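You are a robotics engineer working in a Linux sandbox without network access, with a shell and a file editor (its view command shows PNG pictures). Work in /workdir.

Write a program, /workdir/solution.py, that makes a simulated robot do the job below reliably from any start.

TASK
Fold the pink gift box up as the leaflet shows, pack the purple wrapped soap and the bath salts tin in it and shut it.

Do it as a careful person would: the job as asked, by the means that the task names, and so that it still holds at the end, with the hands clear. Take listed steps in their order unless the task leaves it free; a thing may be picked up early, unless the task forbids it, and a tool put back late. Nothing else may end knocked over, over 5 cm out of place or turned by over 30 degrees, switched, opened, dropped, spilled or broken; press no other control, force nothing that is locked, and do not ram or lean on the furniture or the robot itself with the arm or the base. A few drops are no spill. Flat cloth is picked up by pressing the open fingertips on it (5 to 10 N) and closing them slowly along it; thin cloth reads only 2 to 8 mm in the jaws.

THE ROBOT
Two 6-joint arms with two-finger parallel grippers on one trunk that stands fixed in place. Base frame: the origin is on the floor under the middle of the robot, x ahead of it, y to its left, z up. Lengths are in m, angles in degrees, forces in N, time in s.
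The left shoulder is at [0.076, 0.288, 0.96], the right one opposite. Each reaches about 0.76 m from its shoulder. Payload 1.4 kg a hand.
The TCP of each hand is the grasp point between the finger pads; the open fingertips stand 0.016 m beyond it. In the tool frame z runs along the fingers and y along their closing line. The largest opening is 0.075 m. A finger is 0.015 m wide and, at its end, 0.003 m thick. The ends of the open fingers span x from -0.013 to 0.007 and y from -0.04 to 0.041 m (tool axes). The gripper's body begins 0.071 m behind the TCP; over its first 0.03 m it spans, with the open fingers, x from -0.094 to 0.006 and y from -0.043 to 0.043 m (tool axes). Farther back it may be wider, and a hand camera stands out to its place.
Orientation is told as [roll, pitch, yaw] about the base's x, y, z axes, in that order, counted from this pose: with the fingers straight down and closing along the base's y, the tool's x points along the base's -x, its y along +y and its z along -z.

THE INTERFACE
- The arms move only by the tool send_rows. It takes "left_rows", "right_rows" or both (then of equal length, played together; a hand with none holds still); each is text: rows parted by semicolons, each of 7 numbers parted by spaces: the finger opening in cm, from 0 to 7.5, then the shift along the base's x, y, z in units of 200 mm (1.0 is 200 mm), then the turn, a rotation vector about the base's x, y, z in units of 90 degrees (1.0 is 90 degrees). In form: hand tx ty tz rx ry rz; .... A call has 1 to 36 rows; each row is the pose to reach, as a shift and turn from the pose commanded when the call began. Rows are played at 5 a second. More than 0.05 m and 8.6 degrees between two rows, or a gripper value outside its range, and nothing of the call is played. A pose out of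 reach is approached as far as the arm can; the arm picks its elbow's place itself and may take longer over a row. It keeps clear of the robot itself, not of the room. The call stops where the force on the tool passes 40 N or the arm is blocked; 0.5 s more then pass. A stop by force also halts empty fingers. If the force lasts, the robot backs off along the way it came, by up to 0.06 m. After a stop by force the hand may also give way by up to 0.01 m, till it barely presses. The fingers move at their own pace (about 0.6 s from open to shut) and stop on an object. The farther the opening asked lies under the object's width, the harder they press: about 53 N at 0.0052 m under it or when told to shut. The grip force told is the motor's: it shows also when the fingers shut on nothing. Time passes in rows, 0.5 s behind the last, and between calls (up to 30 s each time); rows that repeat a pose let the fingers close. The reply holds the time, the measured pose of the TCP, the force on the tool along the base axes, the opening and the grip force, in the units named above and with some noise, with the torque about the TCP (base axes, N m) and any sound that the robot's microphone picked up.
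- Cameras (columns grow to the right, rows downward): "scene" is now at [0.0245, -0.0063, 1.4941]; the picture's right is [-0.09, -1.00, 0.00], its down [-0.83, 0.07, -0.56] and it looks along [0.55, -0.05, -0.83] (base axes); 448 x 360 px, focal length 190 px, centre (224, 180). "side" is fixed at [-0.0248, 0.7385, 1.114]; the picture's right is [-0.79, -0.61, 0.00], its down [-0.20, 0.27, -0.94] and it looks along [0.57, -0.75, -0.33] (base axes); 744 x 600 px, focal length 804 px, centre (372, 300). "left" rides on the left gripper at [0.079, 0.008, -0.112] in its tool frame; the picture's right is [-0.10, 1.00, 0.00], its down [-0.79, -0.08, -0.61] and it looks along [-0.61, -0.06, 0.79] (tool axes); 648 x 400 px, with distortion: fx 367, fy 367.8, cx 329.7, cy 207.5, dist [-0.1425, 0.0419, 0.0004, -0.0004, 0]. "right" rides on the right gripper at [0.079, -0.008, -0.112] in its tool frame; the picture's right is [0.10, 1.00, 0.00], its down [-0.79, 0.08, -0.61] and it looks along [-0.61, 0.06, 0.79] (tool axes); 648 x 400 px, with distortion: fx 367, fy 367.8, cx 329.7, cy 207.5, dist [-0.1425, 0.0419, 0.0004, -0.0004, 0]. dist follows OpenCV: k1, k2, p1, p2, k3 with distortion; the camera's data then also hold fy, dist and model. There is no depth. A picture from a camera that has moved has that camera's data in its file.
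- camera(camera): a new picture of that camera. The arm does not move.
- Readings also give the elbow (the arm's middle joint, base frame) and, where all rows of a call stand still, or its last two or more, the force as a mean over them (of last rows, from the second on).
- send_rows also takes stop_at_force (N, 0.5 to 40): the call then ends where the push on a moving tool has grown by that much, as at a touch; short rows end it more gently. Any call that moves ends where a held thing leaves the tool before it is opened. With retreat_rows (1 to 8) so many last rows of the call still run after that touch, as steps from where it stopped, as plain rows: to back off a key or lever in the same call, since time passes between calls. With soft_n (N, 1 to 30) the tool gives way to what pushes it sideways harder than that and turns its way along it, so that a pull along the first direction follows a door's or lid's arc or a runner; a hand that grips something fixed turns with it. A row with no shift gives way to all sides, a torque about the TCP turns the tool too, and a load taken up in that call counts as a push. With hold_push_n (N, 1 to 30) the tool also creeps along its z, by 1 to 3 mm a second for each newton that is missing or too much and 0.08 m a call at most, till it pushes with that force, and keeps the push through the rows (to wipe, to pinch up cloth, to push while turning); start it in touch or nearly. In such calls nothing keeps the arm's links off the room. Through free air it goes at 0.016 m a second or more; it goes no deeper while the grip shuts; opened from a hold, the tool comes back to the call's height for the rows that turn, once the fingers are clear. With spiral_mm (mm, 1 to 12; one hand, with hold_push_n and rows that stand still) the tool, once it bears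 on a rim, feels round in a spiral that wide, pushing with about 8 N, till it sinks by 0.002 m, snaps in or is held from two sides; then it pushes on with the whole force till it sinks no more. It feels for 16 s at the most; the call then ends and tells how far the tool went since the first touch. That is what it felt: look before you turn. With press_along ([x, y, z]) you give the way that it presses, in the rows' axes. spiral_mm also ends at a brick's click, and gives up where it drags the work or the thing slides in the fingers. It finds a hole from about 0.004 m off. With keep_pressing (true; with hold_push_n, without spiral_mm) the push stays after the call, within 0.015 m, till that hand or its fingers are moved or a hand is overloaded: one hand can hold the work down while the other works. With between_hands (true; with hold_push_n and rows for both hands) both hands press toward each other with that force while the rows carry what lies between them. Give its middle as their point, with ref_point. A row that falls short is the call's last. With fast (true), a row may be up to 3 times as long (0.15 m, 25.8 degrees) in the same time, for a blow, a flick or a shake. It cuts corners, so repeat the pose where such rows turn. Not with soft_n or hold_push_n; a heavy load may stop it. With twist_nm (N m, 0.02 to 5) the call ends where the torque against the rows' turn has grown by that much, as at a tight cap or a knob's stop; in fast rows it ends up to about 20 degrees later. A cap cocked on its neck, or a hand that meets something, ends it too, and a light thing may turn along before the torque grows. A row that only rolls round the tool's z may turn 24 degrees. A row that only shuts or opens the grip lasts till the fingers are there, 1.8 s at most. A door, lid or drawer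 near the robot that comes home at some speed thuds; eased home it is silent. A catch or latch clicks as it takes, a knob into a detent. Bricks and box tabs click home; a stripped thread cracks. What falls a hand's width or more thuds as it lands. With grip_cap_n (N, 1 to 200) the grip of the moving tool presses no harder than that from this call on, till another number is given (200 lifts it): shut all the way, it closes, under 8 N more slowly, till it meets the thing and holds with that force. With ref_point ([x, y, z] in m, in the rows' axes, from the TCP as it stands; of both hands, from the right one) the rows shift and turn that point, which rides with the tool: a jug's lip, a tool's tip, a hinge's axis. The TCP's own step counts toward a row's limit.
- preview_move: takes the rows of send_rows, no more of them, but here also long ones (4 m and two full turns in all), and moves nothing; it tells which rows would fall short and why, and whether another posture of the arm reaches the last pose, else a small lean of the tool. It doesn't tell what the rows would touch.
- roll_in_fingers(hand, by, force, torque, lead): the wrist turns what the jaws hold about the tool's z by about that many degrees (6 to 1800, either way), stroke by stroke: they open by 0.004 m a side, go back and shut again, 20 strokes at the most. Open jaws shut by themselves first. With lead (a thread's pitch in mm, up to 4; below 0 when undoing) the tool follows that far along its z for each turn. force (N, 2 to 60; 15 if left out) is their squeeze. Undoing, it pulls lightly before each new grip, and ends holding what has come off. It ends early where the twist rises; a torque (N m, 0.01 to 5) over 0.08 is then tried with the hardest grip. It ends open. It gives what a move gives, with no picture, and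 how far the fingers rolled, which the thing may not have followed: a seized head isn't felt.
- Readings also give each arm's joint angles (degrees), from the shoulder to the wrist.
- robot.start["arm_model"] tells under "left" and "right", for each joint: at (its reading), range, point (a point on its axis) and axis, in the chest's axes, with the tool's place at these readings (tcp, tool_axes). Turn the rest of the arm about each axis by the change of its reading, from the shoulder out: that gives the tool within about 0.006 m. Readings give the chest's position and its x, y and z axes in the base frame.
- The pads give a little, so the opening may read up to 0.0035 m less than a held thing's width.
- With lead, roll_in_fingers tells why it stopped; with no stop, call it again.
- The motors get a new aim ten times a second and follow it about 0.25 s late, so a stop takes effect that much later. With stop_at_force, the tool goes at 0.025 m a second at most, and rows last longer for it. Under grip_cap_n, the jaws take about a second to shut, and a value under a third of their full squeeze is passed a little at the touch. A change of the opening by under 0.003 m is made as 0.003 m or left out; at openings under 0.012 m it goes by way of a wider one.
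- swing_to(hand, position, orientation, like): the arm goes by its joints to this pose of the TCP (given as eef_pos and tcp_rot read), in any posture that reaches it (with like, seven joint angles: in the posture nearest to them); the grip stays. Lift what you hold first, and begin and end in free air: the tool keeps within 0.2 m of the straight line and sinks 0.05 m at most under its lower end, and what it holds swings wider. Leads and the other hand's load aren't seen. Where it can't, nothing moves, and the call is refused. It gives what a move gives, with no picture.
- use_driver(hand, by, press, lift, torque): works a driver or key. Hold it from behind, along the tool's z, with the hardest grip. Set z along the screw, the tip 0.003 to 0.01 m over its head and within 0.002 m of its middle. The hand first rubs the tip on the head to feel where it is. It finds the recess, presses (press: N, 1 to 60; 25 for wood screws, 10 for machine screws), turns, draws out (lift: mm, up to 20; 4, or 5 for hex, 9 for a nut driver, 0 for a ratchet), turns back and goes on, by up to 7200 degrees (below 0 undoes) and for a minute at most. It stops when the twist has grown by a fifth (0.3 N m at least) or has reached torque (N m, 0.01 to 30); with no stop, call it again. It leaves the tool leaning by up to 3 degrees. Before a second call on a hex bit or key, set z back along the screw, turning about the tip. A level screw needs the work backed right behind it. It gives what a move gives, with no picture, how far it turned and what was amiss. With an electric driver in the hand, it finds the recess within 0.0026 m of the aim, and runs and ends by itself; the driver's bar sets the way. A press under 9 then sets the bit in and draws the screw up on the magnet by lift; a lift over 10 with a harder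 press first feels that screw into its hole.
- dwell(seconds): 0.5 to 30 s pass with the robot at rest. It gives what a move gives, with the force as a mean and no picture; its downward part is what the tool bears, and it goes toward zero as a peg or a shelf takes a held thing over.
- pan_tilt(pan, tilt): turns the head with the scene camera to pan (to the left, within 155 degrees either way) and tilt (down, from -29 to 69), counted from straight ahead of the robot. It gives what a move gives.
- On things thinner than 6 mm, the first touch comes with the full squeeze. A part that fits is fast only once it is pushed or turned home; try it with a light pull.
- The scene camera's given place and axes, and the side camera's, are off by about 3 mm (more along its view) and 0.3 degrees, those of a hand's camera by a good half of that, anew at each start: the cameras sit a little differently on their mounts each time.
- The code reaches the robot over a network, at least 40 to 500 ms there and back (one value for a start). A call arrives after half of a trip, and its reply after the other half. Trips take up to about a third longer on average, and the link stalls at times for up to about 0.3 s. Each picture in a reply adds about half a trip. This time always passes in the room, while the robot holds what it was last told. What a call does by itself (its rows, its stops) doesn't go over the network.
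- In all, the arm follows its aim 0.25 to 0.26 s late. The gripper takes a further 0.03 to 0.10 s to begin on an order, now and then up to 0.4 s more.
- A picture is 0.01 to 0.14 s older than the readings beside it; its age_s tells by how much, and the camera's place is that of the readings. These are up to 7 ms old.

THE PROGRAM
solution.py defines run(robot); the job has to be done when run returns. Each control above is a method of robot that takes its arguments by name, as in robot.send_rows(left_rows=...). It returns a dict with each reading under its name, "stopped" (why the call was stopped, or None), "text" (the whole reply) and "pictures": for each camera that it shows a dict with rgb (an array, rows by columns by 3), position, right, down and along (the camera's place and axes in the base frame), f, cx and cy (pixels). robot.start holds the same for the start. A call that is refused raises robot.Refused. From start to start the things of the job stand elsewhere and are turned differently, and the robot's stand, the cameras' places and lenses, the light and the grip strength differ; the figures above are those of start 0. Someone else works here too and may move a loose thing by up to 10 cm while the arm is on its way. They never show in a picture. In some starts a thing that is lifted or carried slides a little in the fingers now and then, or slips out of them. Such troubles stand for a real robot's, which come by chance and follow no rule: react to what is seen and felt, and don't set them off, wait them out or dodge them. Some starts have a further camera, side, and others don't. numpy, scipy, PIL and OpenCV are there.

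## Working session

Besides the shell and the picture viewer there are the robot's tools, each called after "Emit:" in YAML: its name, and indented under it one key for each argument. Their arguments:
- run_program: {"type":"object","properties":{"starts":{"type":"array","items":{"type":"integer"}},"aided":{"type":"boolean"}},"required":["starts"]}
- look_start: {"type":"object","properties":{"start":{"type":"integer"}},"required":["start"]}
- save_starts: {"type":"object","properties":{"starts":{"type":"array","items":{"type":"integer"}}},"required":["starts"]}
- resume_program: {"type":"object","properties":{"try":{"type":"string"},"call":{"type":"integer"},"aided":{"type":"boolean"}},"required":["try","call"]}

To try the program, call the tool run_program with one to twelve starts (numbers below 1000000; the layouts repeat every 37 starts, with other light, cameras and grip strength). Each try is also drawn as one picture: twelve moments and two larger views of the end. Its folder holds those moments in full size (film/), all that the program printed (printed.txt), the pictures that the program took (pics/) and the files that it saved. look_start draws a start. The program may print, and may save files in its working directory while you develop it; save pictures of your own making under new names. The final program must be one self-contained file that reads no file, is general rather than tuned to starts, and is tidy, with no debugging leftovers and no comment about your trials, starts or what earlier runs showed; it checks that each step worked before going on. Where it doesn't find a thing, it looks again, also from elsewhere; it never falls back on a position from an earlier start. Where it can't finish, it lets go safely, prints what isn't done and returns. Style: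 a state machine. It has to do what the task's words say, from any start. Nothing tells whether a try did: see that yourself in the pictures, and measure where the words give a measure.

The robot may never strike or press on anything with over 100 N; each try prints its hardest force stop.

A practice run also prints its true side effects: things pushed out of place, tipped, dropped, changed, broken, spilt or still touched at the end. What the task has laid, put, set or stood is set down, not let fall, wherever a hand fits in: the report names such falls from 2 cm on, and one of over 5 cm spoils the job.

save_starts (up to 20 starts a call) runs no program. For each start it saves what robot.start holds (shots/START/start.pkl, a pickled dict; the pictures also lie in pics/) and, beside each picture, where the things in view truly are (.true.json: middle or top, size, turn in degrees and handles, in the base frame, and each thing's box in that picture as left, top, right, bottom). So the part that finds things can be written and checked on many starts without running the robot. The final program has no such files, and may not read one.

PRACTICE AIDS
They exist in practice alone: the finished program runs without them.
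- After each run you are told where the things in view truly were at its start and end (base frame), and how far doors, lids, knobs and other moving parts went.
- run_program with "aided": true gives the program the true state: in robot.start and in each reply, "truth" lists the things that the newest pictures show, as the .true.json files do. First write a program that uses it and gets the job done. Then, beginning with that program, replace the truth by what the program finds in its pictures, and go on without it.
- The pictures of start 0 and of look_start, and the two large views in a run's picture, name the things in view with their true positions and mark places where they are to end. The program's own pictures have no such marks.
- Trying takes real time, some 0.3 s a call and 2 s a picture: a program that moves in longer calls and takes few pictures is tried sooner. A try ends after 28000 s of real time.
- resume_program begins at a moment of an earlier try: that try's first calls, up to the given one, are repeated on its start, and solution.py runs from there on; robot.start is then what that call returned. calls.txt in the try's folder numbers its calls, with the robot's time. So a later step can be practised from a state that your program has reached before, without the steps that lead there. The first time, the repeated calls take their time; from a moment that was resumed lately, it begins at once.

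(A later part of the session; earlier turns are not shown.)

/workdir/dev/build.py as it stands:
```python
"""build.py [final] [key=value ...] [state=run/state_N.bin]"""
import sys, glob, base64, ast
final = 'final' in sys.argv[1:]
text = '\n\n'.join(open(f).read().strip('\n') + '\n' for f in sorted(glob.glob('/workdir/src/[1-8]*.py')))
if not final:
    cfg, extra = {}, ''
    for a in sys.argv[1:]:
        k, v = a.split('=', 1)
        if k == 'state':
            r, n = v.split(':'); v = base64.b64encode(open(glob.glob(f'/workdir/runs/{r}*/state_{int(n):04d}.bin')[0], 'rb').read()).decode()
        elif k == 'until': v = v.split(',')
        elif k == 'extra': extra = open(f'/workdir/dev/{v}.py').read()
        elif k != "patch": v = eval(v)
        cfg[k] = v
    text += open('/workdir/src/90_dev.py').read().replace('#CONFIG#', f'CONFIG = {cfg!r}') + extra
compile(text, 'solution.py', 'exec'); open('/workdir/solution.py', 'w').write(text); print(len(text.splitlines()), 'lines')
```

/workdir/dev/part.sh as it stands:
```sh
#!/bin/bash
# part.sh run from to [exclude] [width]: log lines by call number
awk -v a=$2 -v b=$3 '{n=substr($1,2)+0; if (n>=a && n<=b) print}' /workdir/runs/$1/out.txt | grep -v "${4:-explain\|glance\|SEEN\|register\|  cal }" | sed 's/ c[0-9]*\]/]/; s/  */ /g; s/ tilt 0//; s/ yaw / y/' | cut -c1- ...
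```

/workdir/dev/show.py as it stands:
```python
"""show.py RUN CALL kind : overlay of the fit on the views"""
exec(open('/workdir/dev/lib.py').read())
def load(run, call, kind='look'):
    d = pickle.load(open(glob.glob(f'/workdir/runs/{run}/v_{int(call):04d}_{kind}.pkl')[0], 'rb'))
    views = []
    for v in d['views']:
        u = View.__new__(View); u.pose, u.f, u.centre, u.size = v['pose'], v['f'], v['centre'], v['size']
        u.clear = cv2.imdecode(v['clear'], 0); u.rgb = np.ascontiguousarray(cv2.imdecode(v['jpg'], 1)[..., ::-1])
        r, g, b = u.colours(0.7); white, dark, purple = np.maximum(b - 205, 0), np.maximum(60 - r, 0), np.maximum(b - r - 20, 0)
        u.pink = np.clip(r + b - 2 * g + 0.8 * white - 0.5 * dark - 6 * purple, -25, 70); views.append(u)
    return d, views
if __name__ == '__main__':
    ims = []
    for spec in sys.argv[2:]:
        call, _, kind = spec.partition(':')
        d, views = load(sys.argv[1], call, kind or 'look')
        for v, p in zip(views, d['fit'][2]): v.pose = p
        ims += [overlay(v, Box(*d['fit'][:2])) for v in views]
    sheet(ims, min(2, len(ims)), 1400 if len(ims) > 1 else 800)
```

```bash
cd /workdir; dev/part.sh 098_start33 66 76 "zzz" 200 | head -20; python3 dev/show.py 098_start33 73:glance
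```

```text
[66 t206] do:740 l miss 0,-2,2 w14 p 4,1,-23 F -5,0,18 rs=134
[66 t206] top 145 a=134.1 lean 35.9 w 13.9 g 2.3 pin -23,-14,-1 out -11,-14,7 card 0,1,0 F 5,-1,18 cmd 75
[68 t227] do:750 l miss 0,0,0 w74 F 1,0,0 479,224,722 rs=80
[71 t237] explain 1 n 112/120 share 0.93 score 3013 missed [] | 480,225,721 y-169.9 rs=70
[71 t237] SEEN 480,225,721 y-169.9 rs=70
[71 t237] TRUE 479,224,722 y-170.0 rs=80
[71 t237] == WORK fold the right side left flip=1 tilt=0 y=-12 dip=0 most=20 behind=45.16 cost=0.11
[73 t242] glance n 35/80 share 0.44 score 3644 missed ['rs', 'lw'] view [ 0.2 1.3 1.3 0.1 -0.2 0.1] box 0,-1
[73 t242] glance n 50/86 share 0.58 score 3985 missed ['rw', 'lw'] view [-8.1 7.6 5.9 0.2 -0.8 -0.1] box 0,0
[73 t242] PRINT Setback: the box is not as it was
[75 t250] explain 1 n 138/158 share 0.87 score 4439 missed [] | 480,224,722 y-169.4 rs=80
[75 t250] SEEN 480,224,721 y-169.4 rs=80
[75 t250] TRUE 479,224,722 y-170.0 rs=80
[75 t250] == CARRY for fold the left side left side=right side flip=1 tilt=0.00 y=0.00 cost=0.00 -> 440,344,721 y-49.4 rs
```

View /workdir/view/a.png

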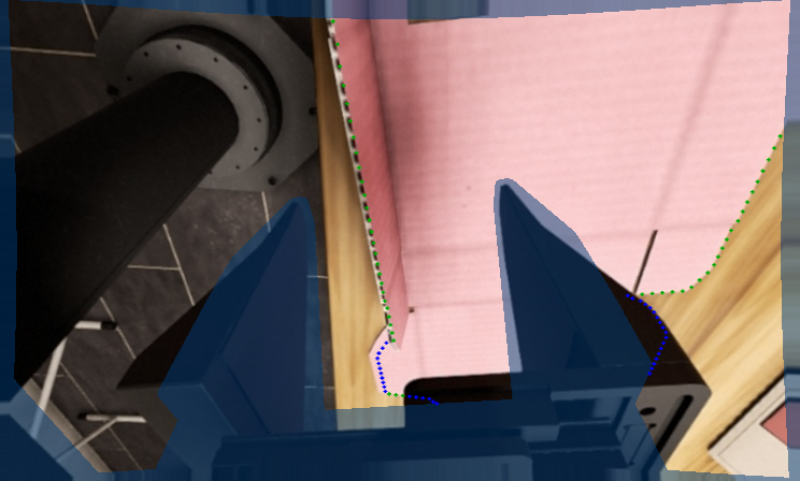

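```bash
cd /workdir; export OMP_NUM_THREADS=1 OPENBLAS_NUM_THREADS=1; sed -n 60,90p dev/dry2.py; (python3 dev/dry2.py noisy 2 > /tmp/a.txt 2>&1 & python3 dev/dry2.py noisy 4 > /tmp/b.txt 2>&1; wait); tail -3 /tmp/a.txt /tmp/b.txt; python3 dev/build.py moves=2 time=3600
```

```text
NOTE = lambda *a: None
Arm.miss = lambda a: NONE
Stroke.felt = lambda s, box, o: (-1.6, o.behind - 0.01 * (DEV.calls % 2))
_print = lambda *a, **k: __builtins__.print(*a, **k) if 'file' in k else None
for K in map(int, [a for a in sys.argv[1:] if a.isdigit()]):
    L = LAY[K]; os.makedirs(f'/tmp/dry/{K}', exist_ok=True); os.chdir(f'/tmp/dry/{K}'); DEV.out = None; DEV.calls = 0; DEV.job = None; TRUE = {}; RNG = np.random.default_rng(K + int(os.environ.get('SEED', 0)))
    f = Fake(pickle.load(open(f'/workdir/shots/{K}/start.pkl', 'rb')))
    if 'prof' in sys.argv:
        import cProfile, pstats; cProfile.run('run(f)', '/tmp/dry/prof'); pstats.Stats('/tmp/dry/prof').sort_stats('cumtime').print_stats(35)
    else: run(f)
    lines = open('out.txt').read().splitlines()
    __builtins__.print(K, f"edge {L['table'][0, 3]:.2f} yaw {L['truth']['pink gift box']['yaw']:.0f}", lines[-1].split(']')[0][:40], 'carries', sum('CARRY' in l for l in lines), 'works', sum('WORK' in l for l in lines),
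                       [l.split('PRINT ')[1][:60] for l in lines if 'PRINT' in l][-4:], 'CRASH' * any('CRASH' in l for l in lines), flush=True)
2548 lines
tail: option used in invalid context -- 3
```

```bash
cat /tmp/a.txt /tmp/b.txt | cut -c1-300
```

```text
2 edge 0.26 yaw -176 [426 t1567 c136 carries 12 works 28 ['The box is folded, packed and shut.'] 
4 edge 0.36 yaw 147 [398 t1448 c127 carries 11 works 27 ['The box is folded, packed and shut.'] 
```

Emit:
run_program:
  starts: [2,4,6,9,10,11,14,16,18,19]
  aided: true

```text
start 2: the program ran to its end; ended at 1993 s after 609 calls; force stops 1, the hardest at 40 N; side effects: wj gift left dust is still touched; picture: runs/101_start2/film.png
truly, at the start (base frame, m): pink gift box middle [0.426, 0.262, 0.721], turned -176.0 degrees; purple wrapped soap middle [0.491, -0.143, 0.734], turned -78.0 degrees; pink gift box inside top [0.426, 0.261, 0.723], turned -176.0 degrees; bath salts tin middle [0.406, -0.155, 0.734], turned -82.0 degrees; pink gift box right back ear middle [0.326, 0.159, 0.721], turned to 0.0 degrees (shut 90.0, open 0.0); pink gift box right side middle [0.319, 0.256, 0.721], turned to -0.0 degrees (shut 90.0, open 0.0); pink gift box right lid wing middle [0.342, 0.064, 0.721], turned to 0.0 degrees (shut 90.0, open 0.0); pink gift box back wall middle [0.432, 0.165, 0.721], turned to -0.0 degrees (shut 90.0, open 0.0); pink gift box right front ear middle [0.313, 0.353, 0.721], turned to -0.0 degrees (shut 90.0, open 0.0); pink gift box lid middle [0.438, 0.073, 0.721], turned to 0.0 degrees (shut 90.0, open 0.0); pink gift box front wall middle [0.42, 0.359, 0.721], turned to -0.0 degrees (shut 90.0, open 0.0); pink gift box wall top middle [0.418, 0.388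, 0.721], turned to -0.0 degrees (shut 90.0, open 0.0); pink gift box lid flap middle [0.444, -0.014, 0.721], turned to 0.0 degrees (shut 90.0, open 0.0); pink gift box left back ear middle [0.539, 0.173, 0.721], turned to 0.0 degrees (shut 90.0, open 0.0); pink gift box inner wall middle [0.416, 0.417, 0.721], turned to -0.0 degrees (shut 90.0, open 0.0); pink gift box left side middle [0.533, 0.269, 0.721], turned to -0.0 degrees (shut 90.0, open 0.0)
truly, at the end (base frame, m): pink gift box middle [0.422, 0.51, 0.78], turned 109.0 degrees; purple wrapped soap middle [0.491, -0.143, 0.734], turned -78.0 degrees; pink gift box inside top [0.421, 0.51, 0.782], turned 109.0 degrees; bath salts tin middle [0.406, -0.155, 0.734], turned -82.0 degrees; pink gift box left lid wing middle [0.307, 0.421, 0.914], turned to 64.0 degrees (shut 90.0, open 0.0); pink gift box lid flap middle [0.226, 0.498, 0.941], turned to 50.8 degrees (shut 90.0, open 0.0); pink gift box lid middle [0.271, 0.49, 0.874], turned to 1.3 degrees (shut 90.0, open 0.0); pink gift box left back ear middle [0.376, 0.452, 0.832], turned to 91.9 degrees (shut 90.0, open 0.0); pink gift box back wall middle [0.336, 0.49, 0.809], turned to 38.5 degrees (shut 90.0, open 0.0); pink gift box right lid wing middle [0.257, 0.568, 0.864], turned to 90.6 degrees (shut 90.0, open 0.0); pink gift box left side middle [0.449, 0.445, 0.83], turned to 88.7 degrees (shut 90.0, open 0.0); pink gift box right back ear middle [0.343, 0.548, 0.798], turned to 91.1 degrees (shut 90.0, open 0.0); pink gift box left front ear middle [0.505, 0.491, 0.811], turned to 89.6 degrees (shut 90.0, open 0.0); pink gift box right side middle [0.398, 0.592, 0.779], turned to 89.4 degrees (shut 90.0, open 0.0); pink gift box wall top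 middle [0.49, 0.547, 0.819], turned to 81.0 degrees (shut 90.0, open 0.0); pink gift box inner wall middle [0.485, 0.537, 0.796], turned to 98.1 degrees (shut 90.0, open 0.0)
truly, parts that move: pink gift box right back ear turns from 90 (shut) to 0 (open) degrees: 0 at the start, -2.9 to 155.2 on the way, 91.1 at the end; pink gift box right side turns from 90 (shut) to 0 (open) degrees: -0 at the start, -0 to 135.9 on the way, 89.4 at the end; pink gift box right lid wing turns from 90 (shut) to 0 (open) degrees: 0 at the start, 0 to 152 on the way, 90.6 at the end; pink gift box back wall turns from 90 (shut) to 0 (open) degrees: -0 at the start, -0.9 to 90.7 on the way, 38.5 at the end; pink gift box right front ear turns from 90 (shut) to 0 (open) degrees: -0 at the start, -2.9 to 111.3 on the way, 89.6 at the end; pink gift box lid turns from 90 (shut) to 0 (open) degrees: 0 at the start, -2.9 to 16.1 on the way, 1.3 at the end; pink gift box front wall turns from 90 (shut) to 0 (open) degrees: -0 at the start, -1 to 90.5 on the way, 89.5 at the end; pink gift box wall top turns from 90 (shut) to 0 (open) degrees: -0 at the start, -0 to 91.9 on the way, 81 at the end
Setback: stopped in row 6 (left hand): the force on the tool passed its limit at 40 N (the readings are from after the stop)
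Setback: the right arm could not be calibrated
Setback: the box is lost
Setback: the table, the leaflet, the tray or the box is not to be seen
Setback: the box is lost
Setback: the box is lost
Setback: the table, the leaflet, the tray or the box is not to be seen
Setback: the box is lost
Setback: the box is lost
Setback: the box is lost
Not done: stand the box on its base and all that follows.

start 4: the program ran to its end; ended at 2127 s after 639 calls; force stops 0; side effects: none; picture: runs/101_start4/film.png
truly, at the start (base frame, m): pink gift box middle [0.511, 0.112, 0.721], turned 147.0 degrees; purple wrapped soap middle [0.588, -0.248, 0.734], turned -79.0 degrees; pink gift box inside top [0.51, 0.11, 0.723], turned 147.0 degrees; bath salts tin middle [0.503, -0.258, 0.734], turned -83.0 degrees; pink gift box right back ear middle [0.369, 0.088, 0.721], turned to 0.0 degrees (shut 90.0, open 0.0); pink gift box right side middle [0.421, 0.169, 0.721], turned to -0.0 degrees (shut 90.0, open 0.0); pink gift box right lid wing middle [0.326, 0.001, 0.721], turned to 0.0 degrees (shut 90.0, open 0.0); pink gift box back wall middle [0.459, 0.03, 0.721], turned to -0.0 degrees (shut 90.0, open 0.0); pink gift box right front ear middle [0.473, 0.251, 0.721], turned to -0.0 degrees (shut 90.0, open 0.0); pink gift box lid middle [0.409, -0.048, 0.721], turned to -0.0 degrees (shut 90.0, open 0.0); pink gift box lid flap middle [0.362, -0.122, 0.721], turned to 0.0 degrees (shut 90.0, open 0.0); pink gift box front wall middle [0.563, 0.194, 0.721], turned to -0.0 degrees (shut 90.0, open 0.0); pink gift box wall top middle [0.579, 0.218, 0.721], turned to -0.0 degrees (shut 90.0, open 0.0); pink gift box left back ear middle [0.549, -0.028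, 0.721], turned to 0.0 degrees (shut 90.0, open 0.0); pink gift box left lid wing middle [0.489, -0.102, 0.721], turned to 0.0 degrees (shut 90.0, open 0.0); pink gift box left side middle [0.601, 0.054, 0.721], turned to -0.0 degrees (shut 90.0, open 0.0)
truly, at the end (base frame, m): pink gift box middle [0.46, -0.005, 0.721], turned 151.0 degrees; purple wrapped soap middle [0.482, -0.022, 0.733], turned -119.0 degrees; pink gift box inside top [0.459, -0.006, 0.723], turned 151.0 degrees; bath salts tin middle [0.425, 0.008, 0.733], turned -174.0 degrees; black soap tray middle [0.545, -0.253, 0.724], turned -83.0 degrees; pink gift box right front ear middle [0.447, 0.08, 0.747], turned to 89.6 degrees (shut 90.0, open 0.0); pink gift box left back ear middle [0.474, -0.09, 0.747], turned to 89.4 degrees (shut 90.0, open 0.0); pink gift box back wall middle [0.425, -0.069, 0.747], turned to 87.5 degrees (shut 90.0, open 0.0); pink gift box right back ear middle [0.381, -0.039, 0.747], turned to 89.7 degrees (shut 90.0, open 0.0); pink gift box right side middle [0.388, 0.034, 0.747], turned to 89.6 degrees (shut 90.0, open 0.0); pink gift box right lid wing middle [0.391, 0.028, 0.753], turned to 91.3 degrees (shut 90.0, open 0.0); pink gift box wall top middle [0.493, 0.055, 0.773], turned to 84.7 degrees (shut 90.0, open 0.0)
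truly, parts that move: pink gift box right back ear turns from 90 (shut) to 0 (open) degrees: 0 at the start, -5.6 to 154.9 on the way, 89.7 at the end; pink gift box right side turns from 90 (shut) to 0 (open) degrees: -0 at the start, -0 to 137.3 on the way, 89.6 at the end; pink gift box right lid wing turns from 90 (shut) to 0 (open) degrees: 0 at the start, 0 to 152.8 on the way, 91.3 at the end; pink gift box back wall turns from 90 (shut) to 0 (open) degrees: -0 at the start, -0.9 to 90.5 on the way, 87.5 at the end; pink gift box right front ear turns from 90 (shut) to 0 (open) degrees: -0 at the start, -5.6 to 112.6 on the way, 89.6 at the end; pink gift box lid turns from 90 (shut) to 0 (open) degrees: -0 at the start, -0.5 to 92.5 on the way, 92.5 at the end; pink gift box lid flap turns from 90 (shut) to 0 (open) degrees: 0 at the start, 0 to 113.8 on the way, 87.2 at the end; pink gift box front wall turns from 90 (shut) to 0 (open) degrees: -0 at the start, -1.8 to 90.5 on the way, 89.5 at the end
The box is folded, packed and shut.

start 6: the program ran to its end; ended at 2950 s after 1056 calls; force stops 0; side effects: none; picture: runs/101_start6/film.png
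truly, at the start (base frame, m): pink gift box middle [0.35, 0.246, 0.721], turned -150.0 degrees; purple wrapped soap middle [0.438, -0.209, 0.734], turned -82.0 degrees; pink gift box inside top [0.351, 0.245, 0.723], turned -150.0 degrees; bath salts tin middle [0.352, -0.216, 0.734], turned -86.0 degrees; pink gift box back wall middle [0.398, 0.162, 0.721], turned to -0.0 degrees (shut 90.0, open 0.0); pink gift box right back ear middle [0.305, 0.109, 0.721], turned to 0.0 degrees (shut 90.0, open 0.0); pink gift box right side middle [0.257, 0.193, 0.721], turned to -0.0 degrees (shut 90.0, open 0.0); pink gift box lid middle [0.444, 0.082, 0.721], turned to 0.0 degrees (shut 90.0, open 0.0); pink gift box left back ear middle [0.491, 0.215, 0.721], turned to 0.0 degrees (shut 90.0, open 0.0); pink gift box left side middle [0.443, 0.299, 0.721], turned to -0.0 degrees (shut 90.0, open 0.0); pink gift box right lid wing middle [0.362, 0.031, 0.721], turned to 0.0 degrees (shut 90.0, open 0.0); pink gift box front wall middle [0.302, 0.331, 0.721], turned to -0.0 degrees (shut 90.0, open 0.0); pink gift box right front ear middle [0.209, 0.278, 0.721], turned to -0.0 degrees (shut 90.0, open 0.0); pink gift box wall top middle [0.287, 0.356, 0.721], turned to -0.0 degrees (shut 90.0, open 0.0); pink gift box left lid wing middle [0.529, 0.127, 0.721], turned to 0.0 degrees (shut 90.0, open 0.0); pink gift box left front ear middle [0.394, 0.384, 0.721], turned to -0.0 degrees (shut 90.0, open 0.0)
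truly, at the end (base frame, m): pink gift box middle [0.385, 0.007, 0.721], turned 7.0 degrees; purple wrapped soap middle [0.351, 0.003, 0.733], turned -83.0 degrees; pink gift box inside top [0.385, 0.008, 0.723], turned 7.0 degrees; bath salts tin middle [0.41, 0.014, 0.733], turned -21.0 degrees; black soap tray middle [0.395, -0.213, 0.724], turned -86.0 degrees; pink gift box lid middle [0.375, 0.09, 0.825], turned to 54.8 degrees (shut 90.0, open 0.0); pink gift box lid flap middle [0.378, 0.067, 0.91], turned to -5.9 degrees (shut 90.0, open 0.0); pink gift box left lid wing middle [0.304, 0.062, 0.823], turned to 97.9 degrees (shut 90.0, open 0.0); pink gift box right lid wing middle [0.453, 0.08, 0.823], turned to 93.0 degrees (shut 90.0, open 0.0); pink gift box back wall middle [0.375, 0.094, 0.742], turned to 51.8 degrees (shut 90.0, open 0.0); pink gift box left back ear middle [0.325, 0.069, 0.747], turned to 89.0 degrees (shut 90.0, open 0.0); pink gift box left front ear middle [0.342, -0.067, 0.747], turned to 89.6 degrees (shut 90.0, open 0.0); pink gift box wall top middle [0.394, -0.061, 0.773], turned to 88.3 degrees (shut 90.0, open 0.0); pink gift box right back ear middle [0.429, 0.081, 0.746], turned to 89.5 degrees (shut 90.0, open 0.0); pink gift box front wall middle [0.394, -0.065, 0.747], turned to 89.4 degrees (shut 90.0, open 0.0); pink gift box inner wall middle [0.393, -0.058, 0.748], turned to 90.9 degrees (shut 90.0, open 0.0)
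truly, parts that move: pink gift box back wall turns from 90 (shut) to 0 (open) degrees: -0 at the start, -0.5 to 90.5 on the way, 51.8 at the end; pink gift box right back ear turns from 90 (shut) to 0 (open) degrees: 0 at the start, -6.9 to 154.6 on the way, 89.5 at the end; pink gift box right side turns from 90 (shut) to 0 (open) degrees: -0 at the start, -0 to 137.9 on the way, 91.4 at the end; pink gift box lid turns from 90 (shut) to 0 (open) degrees: 0 at the start, -0.3 to 90.1 on the way, 54.8 at the end; pink gift box left back ear turns from 90 (shut) to 0 (open) degrees: 0 at the start, 0 to 156.3 on the way, 89 at the end; pink gift box left side turns from 90 (shut) to 0 (open) degrees: -0 at the start, -0 to 131.5 on the way, 91 at the end; pink gift box right lid wing turns from 90 (shut) to 0 (open) degrees: 0 at the start, 0 to 160.1 on the way, 93 at the end; pink gift box front wall turns from 90 (shut) to 0 (open) degrees: -0 at the start, -0 to 90.5 on the way, 89.4 at the end
Not done: shut the lid and all that follows.

start 9: the program ran to its end; ended at 2056 s after 643 calls; force stops 0; side effects: none; picture: runs/101_start9/film.png
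truly, at the start (base frame, m): pink gift box middle [0.447, 0.222, 0.721], turned 172.0 degrees; purple wrapped soap middle [0.489, -0.214, 0.734], turned -83.0 degrees; pink gift box inside top [0.447, 0.221, 0.723], turned 172.0 degrees; bath salts tin middle [0.403, -0.218, 0.734], turned -87.0 degrees; pink gift box right back ear middle [0.328, 0.141, 0.721], turned to 0.0 degrees (shut 90.0, open 0.0); pink gift box right side middle [0.341, 0.237, 0.721], turned to -0.0 degrees (shut 90.0, open 0.0); pink gift box right lid wing middle [0.326, 0.045, 0.721], turned to 0.0 degrees (shut 90.0, open 0.0); pink gift box back wall middle [0.434, 0.126, 0.721], turned to -0.0 degrees (shut 90.0, open 0.0); pink gift box lid middle [0.422, 0.035, 0.721], turned to 0.0 degrees (shut 90.0, open 0.0); pink gift box right front ear middle [0.354, 0.334, 0.721], turned to -0.0 degrees (shut 90.0, open 0.0); pink gift box front wall middle [0.46, 0.319, 0.721], turned to -0.0 degrees (shut 90.0, open 0.0); pink gift box lid flap middle [0.41, -0.052, 0.721], turned to 0.0 degrees (shut 90.0, open 0.0); pink gift box left back ear middle [0.54, 0.112, 0.721], turned to 0.0 degrees (shut 90.0, open 0.0); pink gift box wall top middle [0.464, 0.347, 0.721], turned to -0.0 degrees (shut 90.0, open 0.0); pink gift box left lid wing middle [0.516, 0.019, 0.721], turned to 0.0 degrees (shut 90.0, open 0.0); pink gift box left side middle [0.553, 0.208, 0.721], turned to -0.0 degrees (shut 90.0, open 0.0)
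truly, at the end (base frame, m): pink gift box middle [0.392, 0.089, 0.721], turned 165.0 degrees; purple wrapped soap middle [0.416, 0.076, 0.733], turned 75.0 degrees; pink gift box inside top [0.392, 0.088, 0.723], turned 165.0 degrees; bath salts tin middle [0.357, 0.094, 0.733], turned -123.0 degrees; black soap tray middle [0.446, -0.216, 0.724], turned -87.0 degrees; pink gift box right front ear middle [0.359, 0.169, 0.747], turned to 89.6 degrees (shut 90.0, open 0.0); pink gift box wall top middle [0.41, 0.156, 0.773], turned to 84.2 degrees (shut 90.0, open 0.0); pink gift box front wall middle [0.411, 0.159, 0.747], turned to 89.5 degrees (shut 90.0, open 0.0); pink gift box inner wall middle [0.409, 0.152, 0.748], turned to 94.9 degrees (shut 90.0, open 0.0); pink gift box lid flap middle [0.408, 0.147, 0.753], turned to 87.8 degrees (shut 90.0, open 0.0); pink gift box right side middle [0.313, 0.11, 0.747], turned to 89.5 degrees (shut 90.0, open 0.0); pink gift box right lid wing middle [0.32, 0.105, 0.754], turned to 98.2 degrees (shut 90.0, open 0.0); pink gift box left front ear middle [0.461, 0.142, 0.747], turned to 89.6 degrees (shut 90.0, open 0.0); pink gift box lid middle [0.391, 0.082, 0.773], turned to 91.8 degrees (shut 90.0, open 0.0); pink gift box right back ear middle [0.323, 0.037, 0.747], turned to 89.5 degrees (shut 90.0, open 0.0); pink gift box left lid wing middle [0.465, 0.066, 0.754], turned to 92.3 degrees (shut 90.0, open 0.0)
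truly, parts that move: pink gift box right back ear turns from 90 (shut) to 0 (open) degrees: 0 at the start, -1.6 to 156.3 on the way, 89.5 at the end; pink gift box right side turns from 90 (shut) to 0 (open) degrees: -0 at the start, -0 to 135.1 on the way, 89.5 at the end; pink gift box right lid wing turns from 90 (shut) to 0 (open) degrees: 0 at the start, 0 to 165 on the way, 98.2 at the end; pink gift box back wall turns from 90 (shut) to 0 (open) degrees: -0 at the start, -0.9 to 90.5 on the way, 87.5 at the end; pink gift box lid turns from 90 (shut) to 0 (open) degrees: 0 at the start, -0.9 to 91.8 on the way, 91.8 at the end; pink gift box right front ear turns from 90 (shut) to 0 (open) degrees: -0 at the start, -1.6 to 110.9 on the way, 89.6 at the end; pink gift box front wall turns from 90 (shut) to 0 (open) degrees: -0 at the start, -1.4 to 90.5 on the way, 89.5 at the end; pink gift box lid flap turns from 90 (shut) to 0 (open) degrees: 0 at the start, 0 to 127.2 on the way, 87.8 at the end
Setback: the left arm cannot follow
The box is folded, packed and shut.

start 10: the program ran to its end; ended at 2313 s after 720 calls; force stops 0; side effects: none; picture: runs/101_start10/film.png
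truly, at the start (base frame, m): pink gift box middle [0.478, 0.181, 0.721], turned -180.0 degrees; purple wrapped soap middle [0.494, -0.2, 0.734], turned -88.0 degrees; pink gift box inside top [0.478, 0.179, 0.723], turned -180.0 degrees; bath salts tin middle [0.408, -0.196, 0.734], turned -92.0 degrees; pink gift box right back ear middle [0.371, 0.084, 0.721], turned to 0.0 degrees (shut 90.0, open 0.0); pink gift box right side middle [0.371, 0.181, 0.721], turned to -0.0 degrees (shut 90.0, open 0.0); pink gift box right lid wing middle [0.382, -0.012, 0.721], turned to 0.0 degrees (shut 90.0, open 0.0); pink gift box right front ear middle [0.371, 0.278, 0.721], turned to -0.0 degrees (shut 90.0, open 0.0); pink gift box back wall middle [0.478, 0.084, 0.721], turned to -0.0 degrees (shut 90.0, open 0.0); pink gift box lid middle [0.479, -0.008, 0.721], turned to 0.0 degrees (shut 90.0, open 0.0); pink gift box front wall middle [0.478, 0.278, 0.721], turned to -0.0 degrees (shut 90.0, open 0.0); pink gift box wall top middle [0.478, 0.307, 0.721], turned to -0.0 degrees (shut 90.0, open 0.0); pink gift box lid flap middle [0.479, -0.096, 0.721], turned to 0.0 degrees (shut 90.0, open 0.0); pink gift box inner wall middle [0.478, 0.335, 0.721], turned to -0.0 degrees (shut 90.0, open 0.0); pink gift box left back ear middle [0.585, 0.084, 0.721], turned to 0.0 degrees (shut 90.0, open 0.0); pink gift box left side middle [0.585, 0.181, 0.721], turned to -0.0 degrees (shut 90.0, open 0.0)
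truly, at the end (base frame, m): pink gift box middle [0.392, 0.059, 0.721], turned 160.0 degrees; purple wrapped soap middle [0.364, 0.066, 0.733], turned -111.0 degrees; pink gift box inside top [0.392, 0.057, 0.723], turned 160.0 degrees; bath salts tin middle [0.421, 0.04, 0.733], turned 87.0 degrees; black soap tray middle [0.451, -0.198, 0.724], turned -92.0 degrees; pink gift box right front ear middle [0.367, 0.141, 0.747], turned to 89.6 degrees (shut 90.0, open 0.0); pink gift box wall top middle [0.416, 0.123, 0.773], turned to 86.7 degrees (shut 90.0, open 0.0); pink gift box front wall middle [0.417, 0.127, 0.747], turned to 89.4 degrees (shut 90.0, open 0.0); pink gift box inner wall middle [0.415, 0.12, 0.748], turned to 92.4 degrees (shut 90.0, open 0.0); pink gift box lid flap middle [0.413, 0.116, 0.751], turned to 87.1 degrees (shut 90.0, open 0.0); pink gift box right side middle [0.316, 0.087, 0.747], turned to 89.3 degrees (shut 90.0, open 0.0); pink gift box right lid wing middle [0.321, 0.081, 0.753], turned to 98.6 degrees (shut 90.0, open 0.0); pink gift box left front ear middle [0.465, 0.105, 0.747], turned to 89.6 degrees (shut 90.0, open 0.0); pink gift box lid middle [0.39, 0.053, 0.772], turned to 92.6 degrees (shut 90.0, open 0.0)
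truly, parts that move: pink gift box right back ear turns from 90 (shut) to 0 (open) degrees: 0 at the start, -0.5 to 154.6 on the way, 89.5 at the end; pink gift box right side turns from 90 (shut) to 0 (open) degrees: -0 at the start, -0 to 134.4 on the way, 89.3 at the end; pink gift box right lid wing turns from 90 (shut) to 0 (open) degrees: 0 at the start, 0 to 165 on the way, 98.6 at the end; pink gift box right front ear turns from 90 (shut) to 0 (open) degrees: -0 at the start, -0.5 to 111.5 on the way, 89.6 at the end; pink gift box back wall turns from 90 (shut) to 0 (open) degrees: -0 at the start, -0.6 to 90.5 on the way, 87.7 at the end; pink gift box lid turns from 90 (shut) to 0 (open) degrees: 0 at the start, -0.5 to 92.6 on the way, 92.6 at the end; pink gift box front wall turns from 90 (shut) to 0 (open) degrees: -0 at the start, -0 to 90.5 on the way, 89.4 at the end; pink gift box wall top turns from 90 (shut) to 0 (open) degrees: -0 at the start, -0 to 96.8 on the way, 86.7 at the end
Setback: the right arm could not be calibrated
The box is folded, packed and shut.

start 11: the program ran to its end; ended at 1769 s after 558 calls; force stops 1, the hardest at 40 N; side effects: none; picture: runs/101_start11/film.png
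truly, at the start (base frame, m): pink gift box middle [0.421, 0.273, 0.721], turned -4.0 degrees; purple wrapped soap middle [0.547, -0.165, 0.734], turned -109.0 degrees; pink gift box inside top [0.421, 0.275, 0.723], turned -4.0 degrees; bath salts tin middle [0.467, -0.132, 0.734], turned -113.0 degrees; pink gift box left front ear middle [0.308, 0.183, 0.721], turned to -0.0 degrees (shut 90.0, open 0.0); pink gift box left side middle [0.314, 0.28, 0.721], turned to -0.0 degrees (shut 90.0, open 0.0); pink gift box front wall middle [0.415, 0.176, 0.721], turned to -0.0 degrees (shut 90.0, open 0.0); pink gift box wall top middle [0.413, 0.147, 0.721], turned to -0.0 degrees (shut 90.0, open 0.0); pink gift box inner wall middle [0.412, 0.119, 0.721], turned to -0.0 degrees (shut 90.0, open 0.0); pink gift box left back ear middle [0.32, 0.377, 0.721], turned to 0.0 degrees (shut 90.0, open 0.0); pink gift box back wall middle [0.427, 0.37, 0.721], turned to -0.0 degrees (shut 90.0, open 0.0); pink gift box right front ear middle [0.522, 0.169, 0.721], turned to -0.0 degrees (shut 90.0, open 0.0); pink gift box right side middle [0.528, 0.267, 0.721], turned to -0.0 degrees (shut 90.0, open 0.0); pink gift box left lid wing middle [0.337, 0.471, 0.721], turned to 0.0 degrees (shut 90.0, open 0.0); pink gift box right back ear middle [0.534, 0.363, 0.721], turned to 0.0 degrees (shut 90.0, open 0.0); pink gift box lid middle [0.433, 0.462, 0.721], turned to 0.0 degrees (shut 90.0, open 0.0)
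truly, at the end (base frame, m): pink gift box middle [0.452, 0.106, 0.721], turned 23.0 degrees; purple wrapped soap middle [0.422, 0.098, 0.733], turned -67.0 degrees; pink gift box inside top [0.452, 0.108, 0.723], turned 23.0 degrees; bath salts tin middle [0.475, 0.123, 0.733], turned -54.0 degrees; pink gift box back wall middle [0.424, 0.173, 0.747], turned to 88.2 degrees (shut 90.0, open 0.0); pink gift box left back ear middle [0.377, 0.148, 0.747], turned to 90.2 degrees (shut 90.0, open 0.0); pink gift box right back ear middle [0.475, 0.19, 0.747], turned to 90.4 degrees (shut 90.0, open 0.0); pink gift box lid middle [0.45, 0.112, 0.772], turned to 92.2 degrees (shut 90.0, open 0.0); pink gift box left lid wing middle [0.382, 0.08, 0.753], turned to 96.3 degrees (shut 90.0, open 0.0); pink gift box right lid wing middle [0.519, 0.138, 0.753], turned to 99.5 degrees (shut 90.0, open 0.0); black soap tray middle [0.507, -0.149, 0.724], turned -113.0 degrees; pink gift box left side middle [0.377, 0.074, 0.747], turned to 89.3 degrees (shut 90.0, open 0.0); pink gift box right side middle [0.528, 0.138, 0.747], turned to 89.3 degrees (shut 90.0, open 0.0); pink gift box wall top middle [0.479, 0.043, 0.773], turned to 80.7 degrees (shut 90.0, open 0.0)
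truly, parts that move: pink gift box left front ear turns from 90 (shut) to 0 (open) degrees: -0 at the start, -2.6 to 111.6 on the way, 89.6 at the end; pink gift box left side turns from 90 (shut) to 0 (open) degrees: -0 at the start, -0 to 135.7 on the way, 89.3 at the end; pink gift box front wall turns from 90 (shut) to 0 (open) degrees: -0 at the start, -0.1 to 90.5 on the way, 89.5 at the end; pink gift box wall top turns from 90 (shut) to 0 (open) degrees: -0 at the start, -0 to 97.5 on the way, 80.7 at the end; pink gift box inner wall turns from 90 (shut) to 0 (open) degrees: -0 at the start, -0 to 108.4 on the way, 98.4 at the end; pink gift box left back ear turns from 90 (shut) to 0 (open) degrees: 0 at the start, -2.6 to 155.7 on the way, 90.2 at the end; pink gift box back wall turns from 90 (shut) to 0 (open) degrees: -0 at the start, -0.8 to 90.5 on the way, 88.2 at the end; pink gift box right front ear turns from 90 (shut) to 0 (open) degrees: -0 at the start, -1.3 to 110.9 on the way, 89.6 at the end
Setback: stopped in row 8 (left hand): the force on the tool passed its limit at 40 N (the readings are from after the stop)
The box is folded, packed and shut.

start 14: the program ran to its end; ended at 1819 s after 609 calls; force stops 0; side effects: none; picture: runs/101_start14/film.png
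truly, at the start (base frame, m): pink gift box middle [0.472, 0.175, 0.721], turned 174.0 degrees; purple wrapped soap middle [0.604, -0.256, 0.734], turned -85.0 degrees; pink gift box inside top [0.472, 0.173, 0.723], turned 174.0 degrees; bath salts tin middle [0.518, -0.258, 0.734], turned -89.0 degrees; pink gift box right front ear middle [0.375, 0.283, 0.721], turned to -0.0 degrees (shut 90.0, open 0.0); pink gift box inner wall middle [0.487, 0.329, 0.721], turned to -0.0 degrees (shut 90.0, open 0.0); pink gift box wall top middle [0.485, 0.301, 0.721], turned to -0.0 degrees (shut 90.0, open 0.0); pink gift box front wall middle [0.482, 0.272, 0.721], turned to -0.0 degrees (shut 90.0, open 0.0); black soap tray middle [0.561, -0.257, 0.724], turned -89.0 degrees; pink gift box right side middle [0.366, 0.186, 0.721], turned to -0.0 degrees (shut 90.0, open 0.0); pink gift box left front ear middle [0.588, 0.262, 0.721], turned to -0.0 degrees (shut 90.0, open 0.0)
truly, at the end (base frame, m): pink gift box middle [0.461, 0.015, 0.721], turned 161.0 degrees; purple wrapped soap middle [0.483, 0.001, 0.733], turned -109.0 degrees; pink gift box inside top [0.46, 0.013, 0.723], turned 161.0 degrees; bath salts tin middle [0.423, 0.02, 0.733], turned -149.0 degrees; black soap tray middle [0.56, -0.257, 0.724], turned -89.0 degrees; pink gift box right front ear middle [0.434, 0.097, 0.747], turned to 89.6 degrees (shut 90.0, open 0.0); pink gift box wall top middle [0.483, 0.079, 0.773], turned to 79.9 degrees (shut 90.0, open 0.0); pink gift box front wall middle [0.484, 0.082, 0.747], turned to 89.5 degrees (shut 90.0, open 0.0); pink gift box right side middle [0.383, 0.042, 0.747], turned to 89.1 degrees (shut 90.0, open 0.0); pink gift box lid flap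 middle [0.481, 0.072, 0.755], turned to 89.4 degrees (shut 90.0, open 0.0); pink gift box right lid wing middle [0.387, 0.037, 0.755], turned to 90.6 degrees (shut 90.0, open 0.0); pink gift box inner wall middle [0.482, 0.076, 0.749], turned to 99.1 degrees (shut 90.0, open 0.0); pink gift box back wall middle [0.437, -0.054, 0.747], turned to 88.1 degrees (shut 90.0, open 0.0); pink gift box right back ear middle [0.388, -0.032, 0.747], turned to 89.6 degrees (shut 90.0, open 0.0)
truly, parts that move: pink gift box right front ear turns from 90 (shut) to 0 (open) degrees: -0 at the start, -0 to 110.1 on the way, 89.6 at the end; pink gift box inner wall turns from 90 (shut) to 0 (open) degrees: -0 at the start, -0 to 111.2 on the way, 99.1 at the end; pink gift box wall top turns from 90 (shut) to 0 (open) degrees: -0 at the start, -0 to 91.2 on the way, 79.9 at the end; pink gift box front wall turns from 90 (shut) to 0 (open) degrees: -0 at the start, -0.9 to 90.5 on the way, 89.5 at the end; pink gift box right side turns from 90 (shut) to 0 (open) degrees: -0 at the start, -0 to 131.9 on the way, 89.1 at the end; pink gift box left front ear turns from 90 (shut) to 0 (open) degrees: -0 at the start, -4.7 to 110.9 on the way, 89.6 at the end; pink gift box right back ear turns from 90 (shut) to 0 (open) degrees: 0 at the start, 0 to 155.5 on the way, 89.6 at the end; pink gift box left side turns from 90 (shut) to 0 (open) degrees: -0 at the start, -0 to 136.9 on the way, 89.1 at the end
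The box is folded, packed and shut.

start 16: the program ran to its end; ended at 1882 s after 661 calls; force stops 0; side effects: none; picture: runs/101_start16/film.png
truly, at the start (base frame, m): pink gift box middle [0.48, 0.195, 0.721], turned 162.0 degrees; purple wrapped soap middle [0.598, -0.204, 0.734], turned -91.0 degrees; pink gift box inside top [0.479, 0.194, 0.723], turned 162.0 degrees; bath salts tin middle [0.513, -0.197, 0.734], turned -95.0 degrees; pink gift box right side middle [0.378, 0.228, 0.721], turned to -0.0 degrees (shut 90.0, open 0.0); pink gift box right back ear middle [0.348, 0.136, 0.721], turned to 0.0 degrees (shut 90.0, open 0.0); pink gift box back wall middle [0.45, 0.103, 0.721], turned to -0.0 degrees (shut 90.0, open 0.0); pink gift box right front ear middle [0.408, 0.321, 0.721], turned to -0.0 degrees (shut 90.0, open 0.0); pink gift box lid flap middle [0.394, -0.068, 0.721], turned to 0.0 degrees (shut 90.0, open 0.0); pink gift box right lid wing middle [0.329, 0.042, 0.721], turned to 0.0 degrees (shut 90.0, open 0.0); black soap tray middle [0.555, -0.201, 0.724], turned -95.0 degrees; pink gift box front wall middle [0.51, 0.288, 0.721], turned to -0.0 degrees (shut 90.0, open 0.0); pink gift box lid middle [0.421, 0.015, 0.721], turned to -0.0 degrees (shut 90.0, open 0.0); pink gift box wall top middle [0.519, 0.315, 0.721], turned to -0.0 degrees (shut 90.0, open 0.0); pink gift box left side middle [0.582, 0.162, 0.721], turned to -0.0 degrees (shut 90.0, open 0.0); pink gift box inner wall middle [0.528, 0.342, 0.721], turned to 0.0 degrees (shut 90.0, open 0.0)
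truly, at the end (base frame, m): pink gift box middle [0.463, 0.06, 0.722], turned -22.0 degrees; purple wrapped soap middle [0.598, -0.204, 0.734], turned -91.0 degrees; pink gift box inside top [0.464, 0.062, 0.723], turned -22.0 degrees; bath salts tin middle [0.513, -0.197, 0.734], turned -95.0 degrees; pink gift box left lid wing middle [0.446, 0.275, 0.722], turned to 0.1 degrees (shut 90.0, open 0.0); pink gift box left back ear middle [0.434, 0.146, 0.753], turned to 88.2 degrees (shut 90.0, open 0.0); pink gift box lid flap middle [0.566, 0.317, 0.721], turned to 0.0 degrees (shut 90.0, open 0.0); pink gift box lid middle [0.534, 0.236, 0.721], turned to 0.0 degrees (shut 90.0, open 0.0); pink gift box left side middle [0.382, 0.093, 0.747], turned to 77.2 degrees (shut 90.0, open 0.0); pink gift box back wall middle [0.5, 0.151, 0.722], turned to -0.0 degrees (shut 90.0, open 0.0); black soap tray middle [0.555, -0.201, 0.724], turned -95.0 degrees; pink gift box inner wall middle [0.408, -0.076, 0.751], turned to 1.0 degrees (shut 90.0, open 0.0); pink gift box wall top middle [0.417, -0.055, 0.734], turned to 23.3 degrees (shut 90.0, open 0.0); pink gift box right back ear middle [0.547, 0.102, 0.755], turned to 87.2 degrees (shut 90.0, open 0.0)
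truly, parts that move: pink gift box right side turns from 90 (shut) to 0 (open) degrees: -0 at the start, -0 to 138.7 on the way, 72.1 at the end; pink gift box right back ear turns from 90 (shut) to 0 (open) degrees: 0 at the start, -8.5 to 156.2 on the way, 87.2 at the end; pink gift box back wall turns from 90 (shut) to 0 (open) degrees: -0 at the start, -0.9 to 9.4 on the way, -0 at the end; pink gift box right front ear turns from 90 (shut) to 0 (open) degrees: -0 at the start, -8.6 to 110.9 on the way, 56.7 at the end; pink gift box lid flap turns from 90 (shut) to 0 (open) degrees: 0 at the start, 0 to 0 on the way, 0 at the end; pink gift box right lid wing turns from 90 (shut) to 0 (open) degrees: 0 at the start, 0 to 0.5 on the way, 0.4 at the end; pink gift box front wall turns from 90 (shut) to 0 (open) degrees: -0 at the start, -0.8 to 90.5 on the way, 12.1 at the end; pink gift box lid turns from 90 (shut) to 0 (open) degrees: -0 at the start, -0.1 to 0.5 on the way, 0 at the end
Setback: the front wall does not get over the ears
Setback: the front wall does not get over the ears
Not done: roll the front wall in and all that follows.

start 18: the program ran to its end; ended at 806 s after 270 calls; force stops 0; side effects: wj gift inner is still touched; wj gift left side is still touched; picture: runs/101_start18/film.png
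truly, at the start (base frame, m): pink gift box middle [0.357, 0.158, 0.721], turned -160.0 degrees; purple wrapped soap middle [0.452, -0.259, 0.734], turned -82.0 degrees; pink gift box inside top [0.358, 0.156, 0.723], turned -160.0 degrees; bath salts tin middle [0.367, -0.265, 0.734], turned -86.0 degrees; black soap tray middle [0.409, -0.262, 0.724], turned -86.0 degrees; pink gift box right lid wing middle [0.334, -0.056, 0.721], turned to 0.0 degrees (shut 90.0, open 0.0); pink gift box lid flap middle [0.453, -0.102, 0.721], turned to 0.0 degrees (shut 90.0, open 0.0); pink gift box right side middle [0.257, 0.121, 0.721], turned to 0.0 degrees (shut 90.0, open 0.0); pink gift box right front ear middle [0.223, 0.212, 0.721], turned to -0.0 degrees (shut 90.0, open 0.0); pink gift box front wall middle [0.324, 0.249, 0.721], turned to -0.0 degrees (shut 90.0, open 0.0); pink gift box lid middle [0.423, -0.02, 0.721], turned to 0.0 degrees (shut 90.0, open 0.0); pink gift box right back ear middle [0.291, 0.03, 0.721], turned to 0.0 degrees (shut 90.0, open 0.0); pink gift box back wall middle [0.391, 0.067, 0.721], turned to -0.0 degrees (shut 90.0, open 0.0); pink gift box wall top middle [0.314, 0.276, 0.721], turned to -0.0 degrees (shut 90.0, open 0.0); pink gift box inner wall middle [0.304, 0.303, 0.721], turned to -0.0 degrees (shut 90.0, open 0.0); pink gift box left side middle [0.458, 0.195, 0.721], turned to -0.0 degrees (shut 90.0, open 0.0)
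truly, at the end (base frame, m): pink gift box middle [0.34, 0.348, 0.872], turned -88.0 degrees; purple wrapped soap middle [0.452, -0.259, 0.734], turned -82.0 degrees; pink gift box inside top [0.342, 0.347, 0.874], turned -88.0 degrees; bath salts tin middle [0.367, -0.265, 0.734], turned -86.0 degrees; pink gift box left side middle [0.337, 0.419, 0.937], turned to 61.1 degrees (shut 90.0, open 0.0); pink gift box left front ear middle [0.255, 0.394, 0.932], turned to 62.1 degrees (shut 90.0, open 0.0); pink gift box front wall middle [0.243, 0.348, 0.867], turned to 0.3 degrees (shut 90.0, open 0.0); pink gift box left back ear middle [0.433, 0.419, 0.942], turned to -0.2 degrees (shut 90.0, open 0.0); pink gift box wall top middle [0.214, 0.348, 0.865], turned to 1.0 degrees (shut 90.0, open 0.0); pink gift box inner wall middle [0.186, 0.347, 0.865], turned to 0.5 degrees (shut 90.0, open 0.0); pink gift box back wall middle [0.438, 0.348, 0.877], turned to -2.5 degrees (shut 90.0, open 0.0); pink gift box right front ear middle [0.259, 0.279, 0.865], turned to 62.7 degrees (shut 90.0, open 0.0); pink gift box right back ear middle [0.41, 0.28, 0.875], turned to 87.4 degrees (shut 90.0, open 0.0); pink gift box right side middle [0.341, 0.259, 0.853], turned to 76.9 degrees (shut 90.0, open 0.0); pink gift box left lid wing middle [0.53, 0.435, 0.924], turned to 0.0 degrees (shut 90.0, open 0.0); pink gift box lid middle [0.53, 0.35, 0.878], turned to -1.0 degrees (shut 90.0, open 0.0)
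truly, parts that move: pink gift box right lid wing turns from 90 (shut) to 0 (open) degrees: 0 at the start, 0 to 0.1 on the way, 0.1 at the end; pink gift box lid flap turns from 90 (shut) to 0 (open) degrees: 0 at the start, 0 to 0 on the way, 0 at the end; pink gift box right side turns from 90 (shut) to 0 (open) degrees: 0 at the start, 0 to 131.3 on the way, 76.9 at the end; pink gift box right front ear turns from 90 (shut) to 0 (open) degrees: -0 at the start, -0.6 to 110.7 on the way, 62.7 at the end; pink gift box front wall turns from 90 (shut) to 0 (open) degrees: -0 at the start, -6.7 to 0.4 on the way, 0.3 at the end; pink gift box lid turns from 90 (shut) to 0 (open) degrees: 0 at the start, -1 to 9.5 on the way, -1 at the end; pink gift box right back ear turns from 90 (shut) to 0 (open) degrees: 0 at the start, 0 to 155.8 on the way, 87.4 at the end; pink gift box back wall turns from 90 (shut) to 0 (open) degrees: -0 at the start, -2.5 to 10.9 on the way, -2.5 at the end
Setback: no way to fold the left back ear
Setback: no way to fold the left back ear
Setback: no way to fold the left back ear
Setback: the left arm cannot follow
Setback: the box is lost
Setback: the table, the leaflet, the tray or the box is not to be seen
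Setback: the table, the leaflet, the tray or the box is not to be seen
Setback: the table, the leaflet, the tray or the box is not to be seen
Setback: the table, the leaflet, the tray or the box is not to be seen
Setback: the table, the leaflet, the tray or the box is not to be seen
Setback: the table, the leaflet, the tray or the box is not to be seen
Setback: the table, the leaflet, the tray or the box is not to be seen
Not done: fold the left back ear and all that follows.

start 19: the program ran to its end; ended at 1976 s after 615 calls; force stops 0; side effects: none; picture: runs/101_start19/film.png
truly, at the start (base frame, m): pink gift box middle [0.472, 0.23, 0.721], turned 172.0 degrees; purple wrapped soap middle [0.596, -0.199, 0.734], turned -85.0 degrees; pink gift box inside top [0.472, 0.229, 0.723], turned 172.0 degrees; bath salts tin middle [0.51, -0.201, 0.734], turned -89.0 degrees; pink gift box right front ear middle [0.379, 0.341, 0.721], turned to -0.0 degrees (shut 90.0, open 0.0); pink gift box right side middle [0.366, 0.244, 0.721], turned to -0.0 degrees (shut 90.0, open 0.0); pink gift box inner wall middle [0.492, 0.384, 0.721], turned to -0.0 degrees (shut 90.0, open 0.0); pink gift box wall top middle [0.489, 0.355, 0.721], turned to -0.0 degrees (shut 90.0, open 0.0); pink gift box front wall middle [0.485, 0.327, 0.721], turned to -0.0 degrees (shut 90.0, open 0.0); pink gift box right back ear middle [0.354, 0.148, 0.721], turned to 0.0 degrees (shut 90.0, open 0.0)
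truly, at the end (base frame, m): pink gift box middle [0.453, 0.044, 0.721], turned 153.0 degrees; purple wrapped soap middle [0.426, 0.058, 0.733], turned 63.0 degrees; pink gift box inside top [0.452, 0.042, 0.723], turned 153.0 degrees; bath salts tin middle [0.481, 0.023, 0.733], turned 141.0 degrees; pink gift box right front ear middle [0.438, 0.129, 0.747], turned to 89.6 degrees (shut 90.0, open 0.0); pink gift box right side middle [0.381, 0.081, 0.747], turned to 89.8 degrees (shut 90.0, open 0.0); pink gift box right lid wing middle [0.383, 0.075, 0.752], turned to 89.3 degrees (shut 90.0, open 0.0); pink gift box wall top middle [0.485, 0.105, 0.773], turned to 87.4 degrees (shut 90.0, open 0.0); black soap tray middle [0.553, -0.2, 0.724], turned -89.0 degrees; pink gift box front wall middle [0.486, 0.108, 0.747], turned to 89.4 degrees (shut 90.0, open 0.0); pink gift box inner wall middle [0.483, 0.101, 0.748], turned to 91.8 degrees (shut 90.0, open 0.0); pink gift box lid flap middle [0.481, 0.097, 0.748], turned to 86.1 degrees (shut 90.0, open 0.0); pink gift box lid middle [0.45, 0.037, 0.771], turned to 93.7 degrees (shut 90.0, open 0.0)
truly, parts that move: pink gift box right front ear turns from 90 (shut) to 0 (open) degrees: -0 at the start, -5.2 to 111.5 on the way, 89.6 at the end; pink gift box right side turns from 90 (shut) to 0 (open) degrees: -0 at the start, -0 to 137.1 on the way, 89.8 at the end; pink gift box inner wall turns from 90 (shut) to 0 (open) degrees: -0 at the start, -0 to 107.1 on the way, 91.8 at the end; pink gift box wall top turns from 90 (shut) to 0 (open) degrees: -0 at the start, -0 to 97.3 on the way, 87.4 at the end; pink gift box front wall turns from 90 (shut) to 0 (open) degrees: -0 at the start, -0.7 to 90.5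 on the way, 89.4 at the end; pink gift box right back ear turns from 90 (shut) to 0 (open) degrees: 0 at the start, -5.2 to 155.5 on the way, 89.6 at the end; pink gift box left front ear turns from 90 (shut) to 0 (open) degrees: -0 at the start, -3.4 to 111.3 on the way, 89.6 at the end; pink gift box back wall turns from 90 (shut) to 0 (open) degrees: -0 at the start, -0.9 to 90.6 on the way, 87.6 at the end
Setback: stopped in row 1 (right hand): the held thing left the tool
The box is folded, packed and shut.
```

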